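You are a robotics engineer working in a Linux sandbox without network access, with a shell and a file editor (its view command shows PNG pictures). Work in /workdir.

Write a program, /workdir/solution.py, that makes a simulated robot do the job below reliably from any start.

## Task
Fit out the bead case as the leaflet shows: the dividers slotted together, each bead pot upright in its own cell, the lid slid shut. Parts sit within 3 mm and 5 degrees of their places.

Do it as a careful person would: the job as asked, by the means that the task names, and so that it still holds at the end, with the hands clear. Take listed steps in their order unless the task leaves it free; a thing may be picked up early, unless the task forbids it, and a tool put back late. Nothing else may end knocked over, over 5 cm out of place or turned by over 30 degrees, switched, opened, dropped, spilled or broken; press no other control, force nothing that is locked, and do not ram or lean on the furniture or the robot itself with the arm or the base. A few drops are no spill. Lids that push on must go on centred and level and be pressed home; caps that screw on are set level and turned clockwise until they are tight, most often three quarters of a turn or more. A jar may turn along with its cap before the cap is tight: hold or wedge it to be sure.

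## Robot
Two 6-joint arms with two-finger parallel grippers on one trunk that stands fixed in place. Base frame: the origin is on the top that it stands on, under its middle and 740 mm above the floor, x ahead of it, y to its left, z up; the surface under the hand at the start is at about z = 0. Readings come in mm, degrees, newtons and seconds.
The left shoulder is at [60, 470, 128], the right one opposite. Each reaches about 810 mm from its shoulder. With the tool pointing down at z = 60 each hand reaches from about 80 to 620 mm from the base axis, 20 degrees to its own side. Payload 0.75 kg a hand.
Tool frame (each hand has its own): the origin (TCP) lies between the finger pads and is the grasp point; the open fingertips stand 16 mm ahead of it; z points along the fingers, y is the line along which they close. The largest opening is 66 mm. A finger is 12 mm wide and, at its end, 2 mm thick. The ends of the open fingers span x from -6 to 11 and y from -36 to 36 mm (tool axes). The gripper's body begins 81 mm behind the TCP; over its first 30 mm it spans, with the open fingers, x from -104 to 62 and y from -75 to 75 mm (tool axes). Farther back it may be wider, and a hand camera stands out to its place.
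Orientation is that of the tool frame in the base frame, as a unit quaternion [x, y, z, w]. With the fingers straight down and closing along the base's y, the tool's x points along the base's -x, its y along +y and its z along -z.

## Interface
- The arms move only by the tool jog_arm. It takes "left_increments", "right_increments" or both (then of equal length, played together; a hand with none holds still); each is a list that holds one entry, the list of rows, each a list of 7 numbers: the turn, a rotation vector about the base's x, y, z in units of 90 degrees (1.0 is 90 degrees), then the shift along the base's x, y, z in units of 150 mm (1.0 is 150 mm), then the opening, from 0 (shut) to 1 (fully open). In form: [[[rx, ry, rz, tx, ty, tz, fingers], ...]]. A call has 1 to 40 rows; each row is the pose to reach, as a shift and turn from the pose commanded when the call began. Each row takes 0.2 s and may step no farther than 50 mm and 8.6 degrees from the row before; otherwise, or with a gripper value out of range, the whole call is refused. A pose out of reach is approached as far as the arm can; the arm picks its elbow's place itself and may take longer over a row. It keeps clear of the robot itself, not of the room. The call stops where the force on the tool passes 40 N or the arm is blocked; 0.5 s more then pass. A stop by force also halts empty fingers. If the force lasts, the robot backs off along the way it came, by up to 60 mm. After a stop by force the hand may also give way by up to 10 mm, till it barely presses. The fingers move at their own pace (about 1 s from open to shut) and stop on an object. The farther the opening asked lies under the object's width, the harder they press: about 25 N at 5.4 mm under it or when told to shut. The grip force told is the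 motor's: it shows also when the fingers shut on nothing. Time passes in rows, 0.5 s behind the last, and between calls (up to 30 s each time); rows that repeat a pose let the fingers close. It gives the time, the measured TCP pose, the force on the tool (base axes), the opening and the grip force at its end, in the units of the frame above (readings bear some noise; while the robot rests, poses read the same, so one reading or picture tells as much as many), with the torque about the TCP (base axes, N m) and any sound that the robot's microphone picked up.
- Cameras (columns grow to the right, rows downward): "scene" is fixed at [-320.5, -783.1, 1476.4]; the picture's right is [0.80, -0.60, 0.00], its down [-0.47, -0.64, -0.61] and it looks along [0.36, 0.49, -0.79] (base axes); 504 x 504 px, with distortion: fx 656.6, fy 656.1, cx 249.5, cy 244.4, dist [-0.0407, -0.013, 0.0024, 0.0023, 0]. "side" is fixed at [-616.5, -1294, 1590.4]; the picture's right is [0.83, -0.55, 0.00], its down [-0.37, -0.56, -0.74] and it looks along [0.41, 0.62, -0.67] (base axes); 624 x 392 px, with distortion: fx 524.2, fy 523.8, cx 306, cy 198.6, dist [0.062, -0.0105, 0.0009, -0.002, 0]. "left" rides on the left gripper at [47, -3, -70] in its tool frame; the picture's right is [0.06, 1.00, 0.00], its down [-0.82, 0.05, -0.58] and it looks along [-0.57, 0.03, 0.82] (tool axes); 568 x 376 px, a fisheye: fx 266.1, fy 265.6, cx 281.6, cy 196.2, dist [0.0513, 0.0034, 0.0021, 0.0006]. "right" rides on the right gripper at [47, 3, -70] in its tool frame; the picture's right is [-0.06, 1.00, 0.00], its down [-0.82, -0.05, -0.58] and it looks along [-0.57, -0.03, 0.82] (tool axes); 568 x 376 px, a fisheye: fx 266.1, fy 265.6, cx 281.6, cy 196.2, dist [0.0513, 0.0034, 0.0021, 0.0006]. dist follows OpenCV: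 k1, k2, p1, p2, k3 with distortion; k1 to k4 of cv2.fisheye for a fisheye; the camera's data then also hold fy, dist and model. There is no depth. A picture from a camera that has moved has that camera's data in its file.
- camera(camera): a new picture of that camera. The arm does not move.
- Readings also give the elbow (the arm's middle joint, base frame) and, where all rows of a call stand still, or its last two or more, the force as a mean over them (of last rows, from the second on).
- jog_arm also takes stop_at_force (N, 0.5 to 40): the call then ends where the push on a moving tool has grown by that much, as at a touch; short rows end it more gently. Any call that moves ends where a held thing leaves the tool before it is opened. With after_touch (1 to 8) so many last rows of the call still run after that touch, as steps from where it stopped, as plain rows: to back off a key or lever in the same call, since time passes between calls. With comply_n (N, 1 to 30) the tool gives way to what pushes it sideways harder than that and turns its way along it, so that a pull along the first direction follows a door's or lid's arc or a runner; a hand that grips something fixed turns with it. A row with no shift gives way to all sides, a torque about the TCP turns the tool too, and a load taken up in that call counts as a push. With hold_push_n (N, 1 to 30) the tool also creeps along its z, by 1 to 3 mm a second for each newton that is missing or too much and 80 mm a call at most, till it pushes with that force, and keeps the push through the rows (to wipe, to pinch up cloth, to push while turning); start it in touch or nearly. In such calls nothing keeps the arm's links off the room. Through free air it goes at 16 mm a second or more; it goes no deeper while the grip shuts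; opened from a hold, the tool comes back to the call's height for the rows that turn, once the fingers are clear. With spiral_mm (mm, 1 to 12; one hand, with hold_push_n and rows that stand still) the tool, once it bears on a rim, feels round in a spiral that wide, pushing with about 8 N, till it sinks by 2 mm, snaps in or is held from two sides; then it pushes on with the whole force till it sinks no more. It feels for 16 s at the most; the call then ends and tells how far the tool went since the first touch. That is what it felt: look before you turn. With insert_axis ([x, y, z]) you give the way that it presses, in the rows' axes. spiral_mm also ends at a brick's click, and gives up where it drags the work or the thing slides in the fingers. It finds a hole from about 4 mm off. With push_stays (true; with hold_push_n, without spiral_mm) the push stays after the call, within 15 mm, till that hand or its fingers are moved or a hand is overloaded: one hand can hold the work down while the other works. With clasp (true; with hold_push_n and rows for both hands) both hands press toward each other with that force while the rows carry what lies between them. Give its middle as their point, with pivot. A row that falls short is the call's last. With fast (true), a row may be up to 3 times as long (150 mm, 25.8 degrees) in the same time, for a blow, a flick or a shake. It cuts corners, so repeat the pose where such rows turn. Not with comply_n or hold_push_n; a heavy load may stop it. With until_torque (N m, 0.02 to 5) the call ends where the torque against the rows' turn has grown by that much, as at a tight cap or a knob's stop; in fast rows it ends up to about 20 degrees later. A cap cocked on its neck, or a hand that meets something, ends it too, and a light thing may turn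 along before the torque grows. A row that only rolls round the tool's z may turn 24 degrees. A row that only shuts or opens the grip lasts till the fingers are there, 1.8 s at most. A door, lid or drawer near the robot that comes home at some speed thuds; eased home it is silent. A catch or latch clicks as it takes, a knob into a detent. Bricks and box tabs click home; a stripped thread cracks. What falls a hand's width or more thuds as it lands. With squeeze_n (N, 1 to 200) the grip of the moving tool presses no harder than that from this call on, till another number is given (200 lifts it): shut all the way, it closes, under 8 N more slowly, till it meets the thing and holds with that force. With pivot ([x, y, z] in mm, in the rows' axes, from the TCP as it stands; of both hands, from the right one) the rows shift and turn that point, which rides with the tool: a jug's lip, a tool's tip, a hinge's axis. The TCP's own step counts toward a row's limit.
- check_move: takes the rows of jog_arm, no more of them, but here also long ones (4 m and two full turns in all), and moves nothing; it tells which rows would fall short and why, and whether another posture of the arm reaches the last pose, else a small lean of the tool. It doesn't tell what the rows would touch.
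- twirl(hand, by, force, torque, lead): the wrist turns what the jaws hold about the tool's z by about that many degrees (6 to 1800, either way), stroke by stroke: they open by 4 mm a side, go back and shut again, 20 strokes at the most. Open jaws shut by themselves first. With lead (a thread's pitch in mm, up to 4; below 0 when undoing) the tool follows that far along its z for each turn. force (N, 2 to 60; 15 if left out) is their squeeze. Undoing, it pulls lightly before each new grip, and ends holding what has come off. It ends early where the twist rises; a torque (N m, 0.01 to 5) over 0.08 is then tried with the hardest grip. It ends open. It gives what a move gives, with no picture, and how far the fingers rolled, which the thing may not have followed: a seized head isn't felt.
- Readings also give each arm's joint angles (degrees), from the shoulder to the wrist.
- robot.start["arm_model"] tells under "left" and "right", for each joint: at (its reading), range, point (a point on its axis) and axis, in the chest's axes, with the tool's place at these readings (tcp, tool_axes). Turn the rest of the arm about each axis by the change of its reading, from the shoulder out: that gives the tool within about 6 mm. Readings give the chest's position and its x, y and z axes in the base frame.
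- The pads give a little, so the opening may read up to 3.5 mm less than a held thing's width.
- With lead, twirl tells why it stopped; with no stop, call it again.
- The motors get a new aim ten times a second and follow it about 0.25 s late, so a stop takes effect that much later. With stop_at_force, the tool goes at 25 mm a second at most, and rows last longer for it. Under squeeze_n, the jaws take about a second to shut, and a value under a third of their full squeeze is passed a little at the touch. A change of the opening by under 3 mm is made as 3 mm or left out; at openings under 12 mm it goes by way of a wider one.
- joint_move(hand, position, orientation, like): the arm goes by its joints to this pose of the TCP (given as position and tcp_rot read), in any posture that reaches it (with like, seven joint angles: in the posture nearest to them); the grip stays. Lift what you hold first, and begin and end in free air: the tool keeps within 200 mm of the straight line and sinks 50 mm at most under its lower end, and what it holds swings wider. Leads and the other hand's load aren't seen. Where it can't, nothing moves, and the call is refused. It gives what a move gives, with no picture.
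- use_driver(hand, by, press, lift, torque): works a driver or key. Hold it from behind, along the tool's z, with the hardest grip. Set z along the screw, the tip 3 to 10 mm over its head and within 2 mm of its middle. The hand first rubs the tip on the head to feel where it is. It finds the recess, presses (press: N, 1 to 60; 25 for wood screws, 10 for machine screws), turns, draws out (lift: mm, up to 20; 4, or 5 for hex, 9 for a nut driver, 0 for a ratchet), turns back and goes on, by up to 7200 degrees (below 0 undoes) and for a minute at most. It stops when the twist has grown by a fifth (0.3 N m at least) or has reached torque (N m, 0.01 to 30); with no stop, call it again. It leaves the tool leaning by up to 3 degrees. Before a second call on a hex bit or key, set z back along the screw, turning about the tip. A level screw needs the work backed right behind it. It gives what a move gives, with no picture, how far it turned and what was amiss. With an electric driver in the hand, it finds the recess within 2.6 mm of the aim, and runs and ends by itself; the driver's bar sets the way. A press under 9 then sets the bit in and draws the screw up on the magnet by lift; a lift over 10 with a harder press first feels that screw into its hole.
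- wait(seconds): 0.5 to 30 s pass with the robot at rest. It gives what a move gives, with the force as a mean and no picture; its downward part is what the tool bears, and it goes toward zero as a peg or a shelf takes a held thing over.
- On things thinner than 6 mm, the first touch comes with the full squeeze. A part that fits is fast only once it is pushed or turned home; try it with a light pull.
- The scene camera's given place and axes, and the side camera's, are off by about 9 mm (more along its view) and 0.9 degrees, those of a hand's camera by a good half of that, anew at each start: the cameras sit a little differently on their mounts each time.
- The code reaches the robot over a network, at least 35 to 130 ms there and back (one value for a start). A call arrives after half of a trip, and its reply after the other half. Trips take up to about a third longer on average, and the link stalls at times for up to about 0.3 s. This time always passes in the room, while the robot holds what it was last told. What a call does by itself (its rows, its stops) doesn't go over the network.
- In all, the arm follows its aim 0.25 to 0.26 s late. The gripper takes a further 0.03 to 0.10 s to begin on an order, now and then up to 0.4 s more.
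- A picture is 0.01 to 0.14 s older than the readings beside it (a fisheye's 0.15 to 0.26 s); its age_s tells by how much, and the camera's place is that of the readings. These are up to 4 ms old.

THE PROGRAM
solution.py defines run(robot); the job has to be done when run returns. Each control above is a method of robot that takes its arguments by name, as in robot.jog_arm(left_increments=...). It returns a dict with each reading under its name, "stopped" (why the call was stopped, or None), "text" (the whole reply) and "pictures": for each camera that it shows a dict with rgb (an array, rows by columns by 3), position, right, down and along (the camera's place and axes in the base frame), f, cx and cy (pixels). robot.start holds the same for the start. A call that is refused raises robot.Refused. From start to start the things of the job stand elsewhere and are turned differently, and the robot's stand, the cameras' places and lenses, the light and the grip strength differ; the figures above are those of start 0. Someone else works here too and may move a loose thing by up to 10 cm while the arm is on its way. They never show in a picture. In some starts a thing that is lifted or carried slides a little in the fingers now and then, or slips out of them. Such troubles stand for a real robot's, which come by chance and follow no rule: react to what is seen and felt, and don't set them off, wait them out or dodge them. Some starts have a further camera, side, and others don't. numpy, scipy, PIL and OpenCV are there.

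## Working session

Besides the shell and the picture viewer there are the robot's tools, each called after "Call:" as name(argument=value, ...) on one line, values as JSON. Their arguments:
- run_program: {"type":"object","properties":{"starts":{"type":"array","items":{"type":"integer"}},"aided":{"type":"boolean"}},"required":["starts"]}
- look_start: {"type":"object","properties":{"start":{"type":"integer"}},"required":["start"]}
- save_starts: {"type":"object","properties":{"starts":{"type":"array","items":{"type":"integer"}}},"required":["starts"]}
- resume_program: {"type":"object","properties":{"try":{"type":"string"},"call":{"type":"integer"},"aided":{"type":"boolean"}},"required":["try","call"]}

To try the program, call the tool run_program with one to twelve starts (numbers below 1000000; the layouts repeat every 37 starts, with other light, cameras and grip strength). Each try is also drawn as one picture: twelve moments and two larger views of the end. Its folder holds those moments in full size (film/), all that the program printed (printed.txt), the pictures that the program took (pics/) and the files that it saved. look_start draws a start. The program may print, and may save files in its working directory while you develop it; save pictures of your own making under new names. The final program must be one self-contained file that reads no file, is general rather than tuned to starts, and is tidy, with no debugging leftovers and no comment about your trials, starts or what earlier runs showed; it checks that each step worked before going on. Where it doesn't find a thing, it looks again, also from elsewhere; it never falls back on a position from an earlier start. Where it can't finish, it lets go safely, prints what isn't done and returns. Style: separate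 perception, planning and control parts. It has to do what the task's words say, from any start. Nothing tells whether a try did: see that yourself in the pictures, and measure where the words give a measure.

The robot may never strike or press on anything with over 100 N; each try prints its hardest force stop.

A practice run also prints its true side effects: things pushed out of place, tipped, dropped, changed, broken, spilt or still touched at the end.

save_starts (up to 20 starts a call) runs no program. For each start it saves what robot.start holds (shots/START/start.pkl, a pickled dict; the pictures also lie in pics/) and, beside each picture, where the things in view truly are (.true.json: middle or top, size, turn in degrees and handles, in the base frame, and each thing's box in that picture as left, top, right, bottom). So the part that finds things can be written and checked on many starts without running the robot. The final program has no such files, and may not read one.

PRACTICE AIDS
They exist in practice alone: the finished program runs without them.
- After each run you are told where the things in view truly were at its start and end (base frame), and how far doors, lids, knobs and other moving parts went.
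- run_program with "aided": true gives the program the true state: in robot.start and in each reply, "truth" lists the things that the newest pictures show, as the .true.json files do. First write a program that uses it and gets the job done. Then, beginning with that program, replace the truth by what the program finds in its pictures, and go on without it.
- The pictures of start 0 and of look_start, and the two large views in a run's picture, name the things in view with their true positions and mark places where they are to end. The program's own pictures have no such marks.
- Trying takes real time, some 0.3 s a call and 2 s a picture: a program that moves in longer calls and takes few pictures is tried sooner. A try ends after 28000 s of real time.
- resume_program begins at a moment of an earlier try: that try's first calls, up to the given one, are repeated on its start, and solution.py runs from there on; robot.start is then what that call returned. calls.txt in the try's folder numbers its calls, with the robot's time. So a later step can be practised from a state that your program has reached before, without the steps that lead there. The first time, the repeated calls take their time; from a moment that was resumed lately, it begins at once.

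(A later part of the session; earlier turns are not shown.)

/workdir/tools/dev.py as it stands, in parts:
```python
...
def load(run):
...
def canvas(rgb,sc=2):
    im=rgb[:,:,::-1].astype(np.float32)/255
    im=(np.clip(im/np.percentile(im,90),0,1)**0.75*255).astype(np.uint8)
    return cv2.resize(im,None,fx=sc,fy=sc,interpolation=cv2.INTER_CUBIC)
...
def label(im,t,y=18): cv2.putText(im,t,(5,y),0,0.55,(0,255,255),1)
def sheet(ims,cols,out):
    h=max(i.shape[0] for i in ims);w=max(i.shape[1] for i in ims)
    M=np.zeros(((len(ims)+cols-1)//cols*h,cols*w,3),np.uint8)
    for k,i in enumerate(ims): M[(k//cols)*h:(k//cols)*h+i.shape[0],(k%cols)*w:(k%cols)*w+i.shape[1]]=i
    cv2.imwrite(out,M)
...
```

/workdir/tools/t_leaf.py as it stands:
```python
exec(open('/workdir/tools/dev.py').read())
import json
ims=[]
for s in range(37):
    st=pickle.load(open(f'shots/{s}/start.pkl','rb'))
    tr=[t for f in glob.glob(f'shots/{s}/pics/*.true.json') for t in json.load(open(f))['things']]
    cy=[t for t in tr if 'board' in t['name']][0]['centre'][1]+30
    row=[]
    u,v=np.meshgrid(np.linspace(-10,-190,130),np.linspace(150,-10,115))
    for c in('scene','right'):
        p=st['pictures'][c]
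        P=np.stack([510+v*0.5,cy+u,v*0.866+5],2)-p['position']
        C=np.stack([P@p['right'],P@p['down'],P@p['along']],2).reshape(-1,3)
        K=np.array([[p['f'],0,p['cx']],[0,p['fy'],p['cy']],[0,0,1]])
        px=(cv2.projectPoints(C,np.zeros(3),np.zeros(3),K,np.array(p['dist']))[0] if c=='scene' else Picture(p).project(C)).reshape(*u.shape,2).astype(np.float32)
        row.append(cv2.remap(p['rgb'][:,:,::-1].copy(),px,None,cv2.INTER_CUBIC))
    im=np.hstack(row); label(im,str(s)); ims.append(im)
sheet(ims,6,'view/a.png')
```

View /workdir/view/a.png

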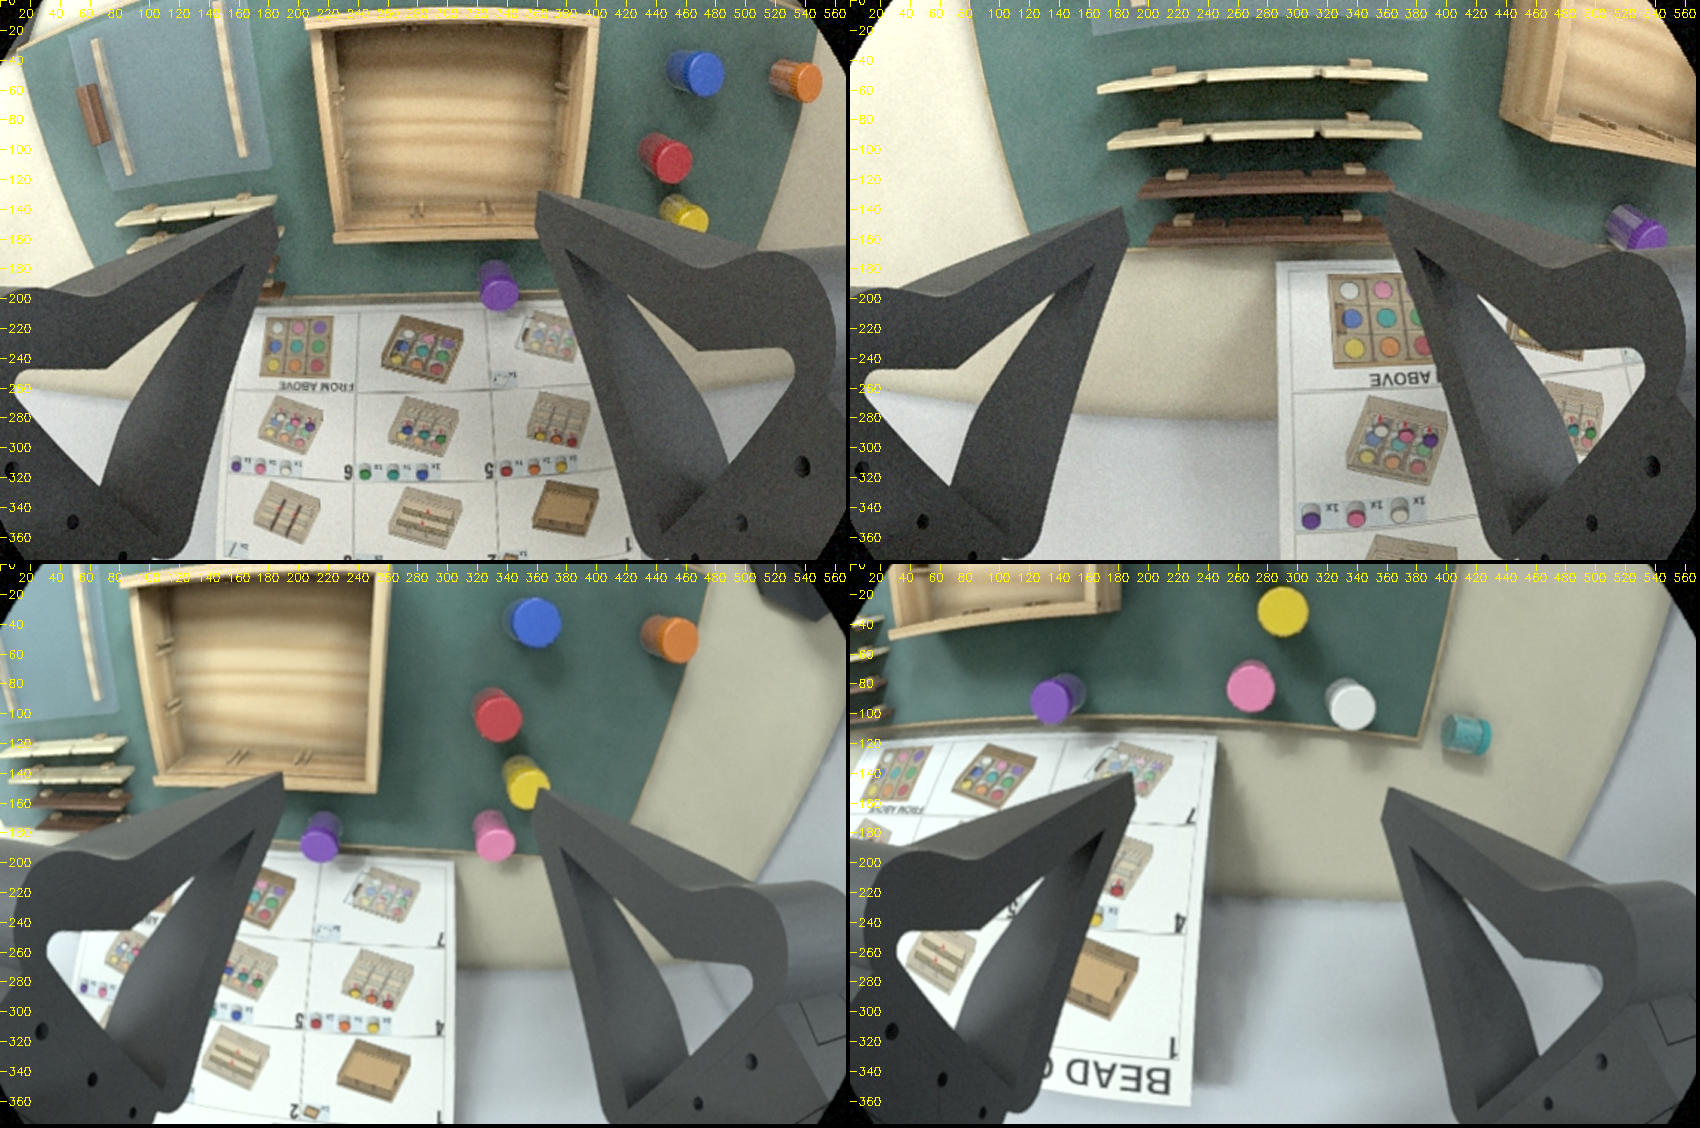

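```bash
cd /workdir && cat >> tools/dev.py <<'E'
import json
def truth0(s):
    tr={}
    for f in glob.glob(f'/workdir/shots/{s}/pics/*.true.json'):
        for t in json.load(open(f))['things']: tr[t['name'] if 'divider' not in t['name'] else t['name']+str(t['centre'][0])]=t
    cy=[t['centre'][1]+{'woo':0,'sli':245,'lon':245,'sho':245}[n[:3]] for n,t in tr.items() if n[:3] in('woo','sli','lon','sho')][0]
    return cy,tr
E
sed -i '/tr=\[t for f/d; s/cy=\[t for t in tr.*/cy,tr=truth0(s)/' tools/t_leaf.py && rm view/a.png && python3 tools/t_leaf.py && python3 - <<'E'
exec(open('/workdir/tools/dev.py').read())
for s in range(37):
    cy,tr=truth0(s); print(s,cy,' '.join('%s%s(%d,%d)'%(n[:2],'*' if t['tilt'] else '',*t['centre'][:2]) for n,t in tr.items() if 'pot' in n))
E
```

```text
0 90.0 re(340,243) or(134,223) ye(400,345) gr(244,398) te*(305,509) bl(181,63) pu(443,88) pi*(436,509) wh(307,377)
1 -10.0 re(456,79) or(145,29) ye(342,271) gr(172,169) te*(517,217) bl(169,275) pu(451,147) pi(327,359) wh(406,325)
2 -10.0 re(327,177) or(236,314) ye(385,215) gr*(118,313) te*(467,401) bl(250,192) pu(459,34) pi(445,197) wh(452,278)
3 -10.0 re(366,155) or(167,303) ye(432,348) gr(275,352) te(362,335) bl*(205,401) pu(449,-43) pi(477,243) wh(281,249)
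4 -10.0 re(439,-5) or(138,199) ye*(530,210) gr(193,254) te(433,201) bl*(121,-17) pu(372,132) pi*(377,402) wh(360,213)
5 -10.0 re(410,141) or*(119,282) ye(377,269) gr(244,357) te(467,327) bl*(118,-39) pu(448,4) pi(467,249) wh(400,333)
6 -10.0 re(436,-42) or(128,76) ye*(371,398) gr*(117,-1) te(468,229) bl*(118,263) pu(438,163) pi(479,312) wh(305,215)
7 -10.0 re(317,159) or(140,325) ye(366,228) gr(246,189) te(341,351) bl(143,246) pu(430,131) pi(480,270) wh(404,304)
8 -10.0 re(331,161) or*(122,207) ye(458,261) gr*(179,389) te(313,280) bl(205,134) pu(466,17) pi(358,341) wh(461,350)
9 -10.0 re(432,-90) or*(177,400) ye(332,340) gr*(118,-123) te(334,231) bl(240,294) pu(428,72) pi(443,251) wh(452,342)
10 90.0 re(429,139) or(180,163) ye(389,286) gr(127,252) te(440,407) bl(217,267) pu(403,225) pi*(325,506) wh(305,357)
11 -10.0 re(431,101) or(179,-43) ye(408,317) gr(226,326) te(458,194) bl(277,240) pu(386,164) pi(344,297) wh(412,252)
12 90.0 re(426,36) or(214,270) ye(477,370) gr(133,275) te(366,395) bl(230,443) pu(413,272) pi*(375,500) wh(457,427)
13 -10.0 re(446,-53) or(136,186) ye(303,211) gr*(124,-96) te(376,352) bl*(117,123) pu(456,-117) pi(389,288) wh(469,249)
14 40.0 re(280,199) or(217,389) ye(442,250) gr(141,234) te(326,291) bl(264,326) pu(376,231) pi*(320,444) wh(445,342)
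15 -10.0 re(439,92) or*(118,154) ye(407,346) gr*(129,-73) te(410,258) bl(175,247) pu(462,-36) pi(466,327) wh(345,196)
16 90.0 re(464,104) or*(130,164) ye(312,400) gr(236,383) te*(291,502) bl(142,231) pu(455,224) pi*(528,356) wh(413,422)
17 90.0 re(441,95) or(258,389) ye(482,353) gr*(130,218) te(435,428) bl(190,308) pu(457,270) pi(366,439) wh(424,335)
18 90.0 re(333,234) or(190,380) ye(465,424) gr(131,196) te*(402,505) bl(178,309) pu(460,11) pi(405,316) wh(323,335)
19 40.0 re(454,49) or(231,193) ye(427,318) gr(142,323) te*(401,460) bl(173,141) pu(452,-18) pi(354,340) wh(280,332)
20 -10.0 re(446,93) or(168,208) ye(395,194) gr(257,177) te(332,191) bl(128,93) pu(457,164) pi(477,285) wh(404,356)
21 -10.0 re(444,11) or(242,337) ye(385,215) gr(186,-23) te(398,272) bl(144,50) pu(441,177) pi(452,349) wh(315,275)
22 -10.0 re(421,-6) or(147,174) ye(479,302) gr(244,299) te(381,327) bl(140,-81) pu(443,132) pi(307,215) wh*(312,398)
23 40.0 re(305,195) or(190,313) ye(442,405) gr(201,227) te(464,256) bl*(195,457) pu(456,-35) pi(479,324) wh(347,403)
24 -10.0 re(424,69) or*(123,159) ye(424,189) gr(252,223) te(410,308) bl(169,316) pu(427,128) pi(301,333) wh(338,204)
25 -10.0 re(274,132) or(184,280) ye(295,335) gr(182,106) te(372,327) bl*(185,408) pu(438,28) pi(477,298) wh(389,205)
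26 -10.0 re(455,8) or(247,158) ye(314,192) gr(145,288) te(285,273) bl(145,121) pu(421,114) pi*(302,405) wh(460,294)
27 90.0 re(467,164) or(188,409) ye(460,370) gr(244,226) te*(373,500) bl*(130,51) pu(462,32) pi(296,443) wh(280,293)
28 40.0 re(430,8) or(200,267) ye(461,355) gr(135,314) te(371,382) bl(143,169) pu(332,204) pi(289,381) wh(305,265)
29 -10.0 re(433,-111) or(147,311) ye(421,196) gr(265,229) te(374,271) bl(171,241) pu(438,11) pi(301,342) wh(399,356)
30 -10.0 re(447,-84) or(224,342) ye(341,186) gr(254,173) te(449,296) bl*(117,50) pu(423,153) pi(322,250) wh(475,239)
31 -10.0 re(426,-102) or(175,277) ye(387,278) gr*(116,141) te(477,254) bl(204,359) pu(388,178) pi(329,318) wh(309,258)
32 40.0 re(316,205) or(222,365) ye(474,277) gr*(114,248) te(367,369) bl(174,162) pu(420,199) pi(425,360) wh*(293,460)
33 -10.0 re(390,136) or(191,317) ye(411,272) gr(145,89) te*(517,289) bl(188,218) pu(463,14) pi*(363,408) wh(349,293)
34 40.0 re(437,164) or*(214,452) ye(295,264) gr(177,73) te*(313,450) bl(215,340) pu(433,-53) pi(442,366) wh*(529,300)
35 -10.0 re(448,12) or(177,-31) ye(282,258) gr(198,184) te*(526,224) bl(132,273) pu(448,124) pi*(296,405) wh(374,300)
36 -10.0 re(348,170) or*(248,408) ye(484,282) gr(170,217) te(388,305) bl*(118,343) pu(413,123) pi(309,255) wh(483,219)
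```

View /workdir/view/a.png

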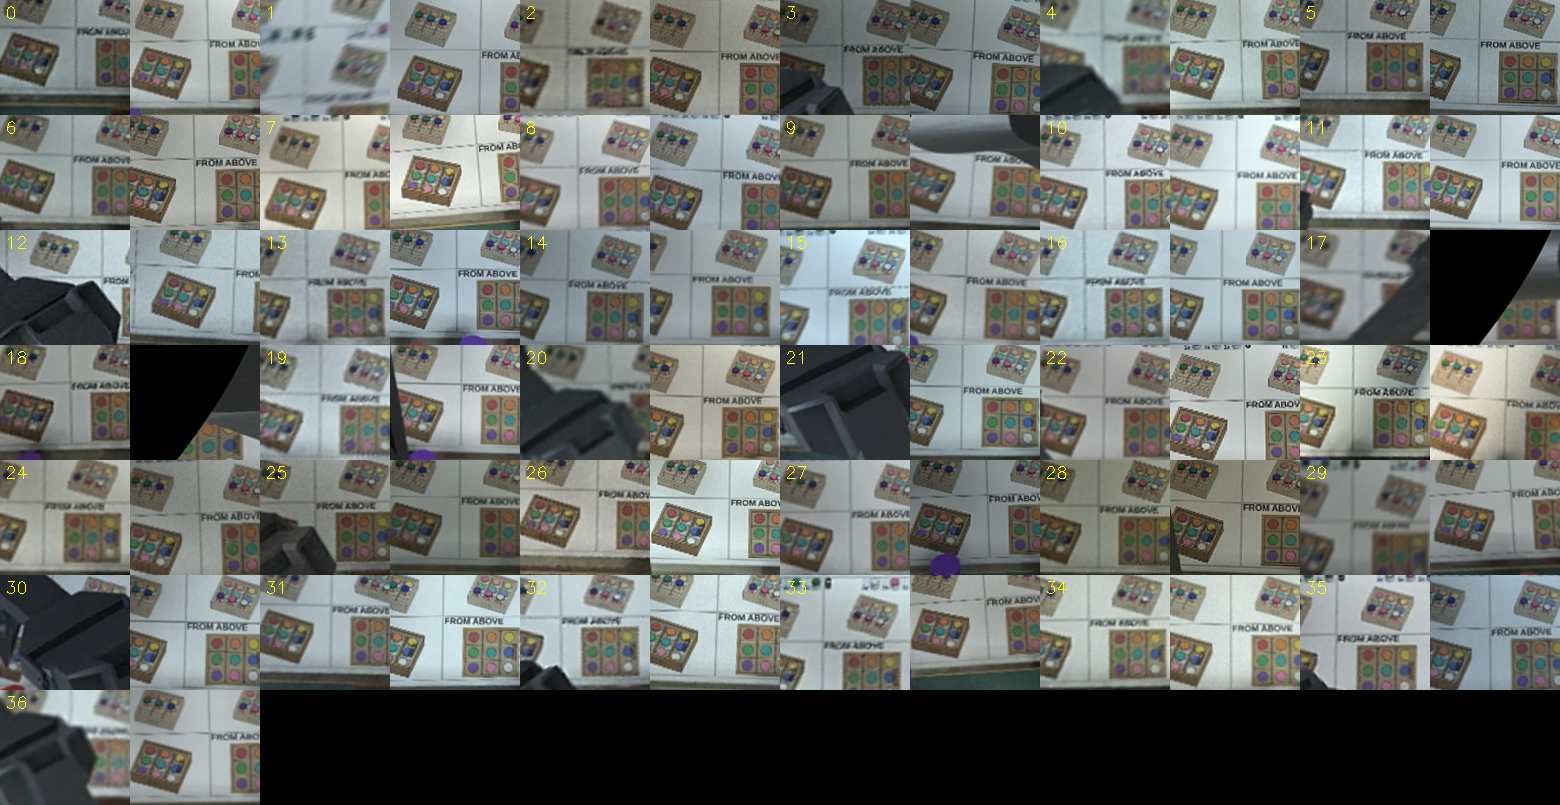

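```bash
cd /workdir && cat > tools/t_close.py <<'E'
exec(open('/workdir/tools/dev.py').read())
ims=[]
for s in (2,4,6,9,13,16,22,27,32,34,35):
    start,arms,ps=load('runs/012_start%d'%s); cy,tr=truth0(s)
    for p in ps:
        if p['tag'].startswith('close') and (tr[p['tag'][6:]]['tilt'] or 'white' in p['tag']):
            im=canvas(p['data']['rgb'][40:200,200:370],1.4); label(im,'%d %s'%(s,p['tag'][6:10])); ims.append(im)
print(len(ims)); sheet(ims,7,'view/a.png'); print(arms['left'].limits)
E
rm -f view/a.png; python3 tools/t_close.py
```

```text
27
[[-175.  175.]
 [-104.   70.]
 [   2.  178.]
 [-175.  175.]
 [-105.  126.]
 [-175.  175.]]
```

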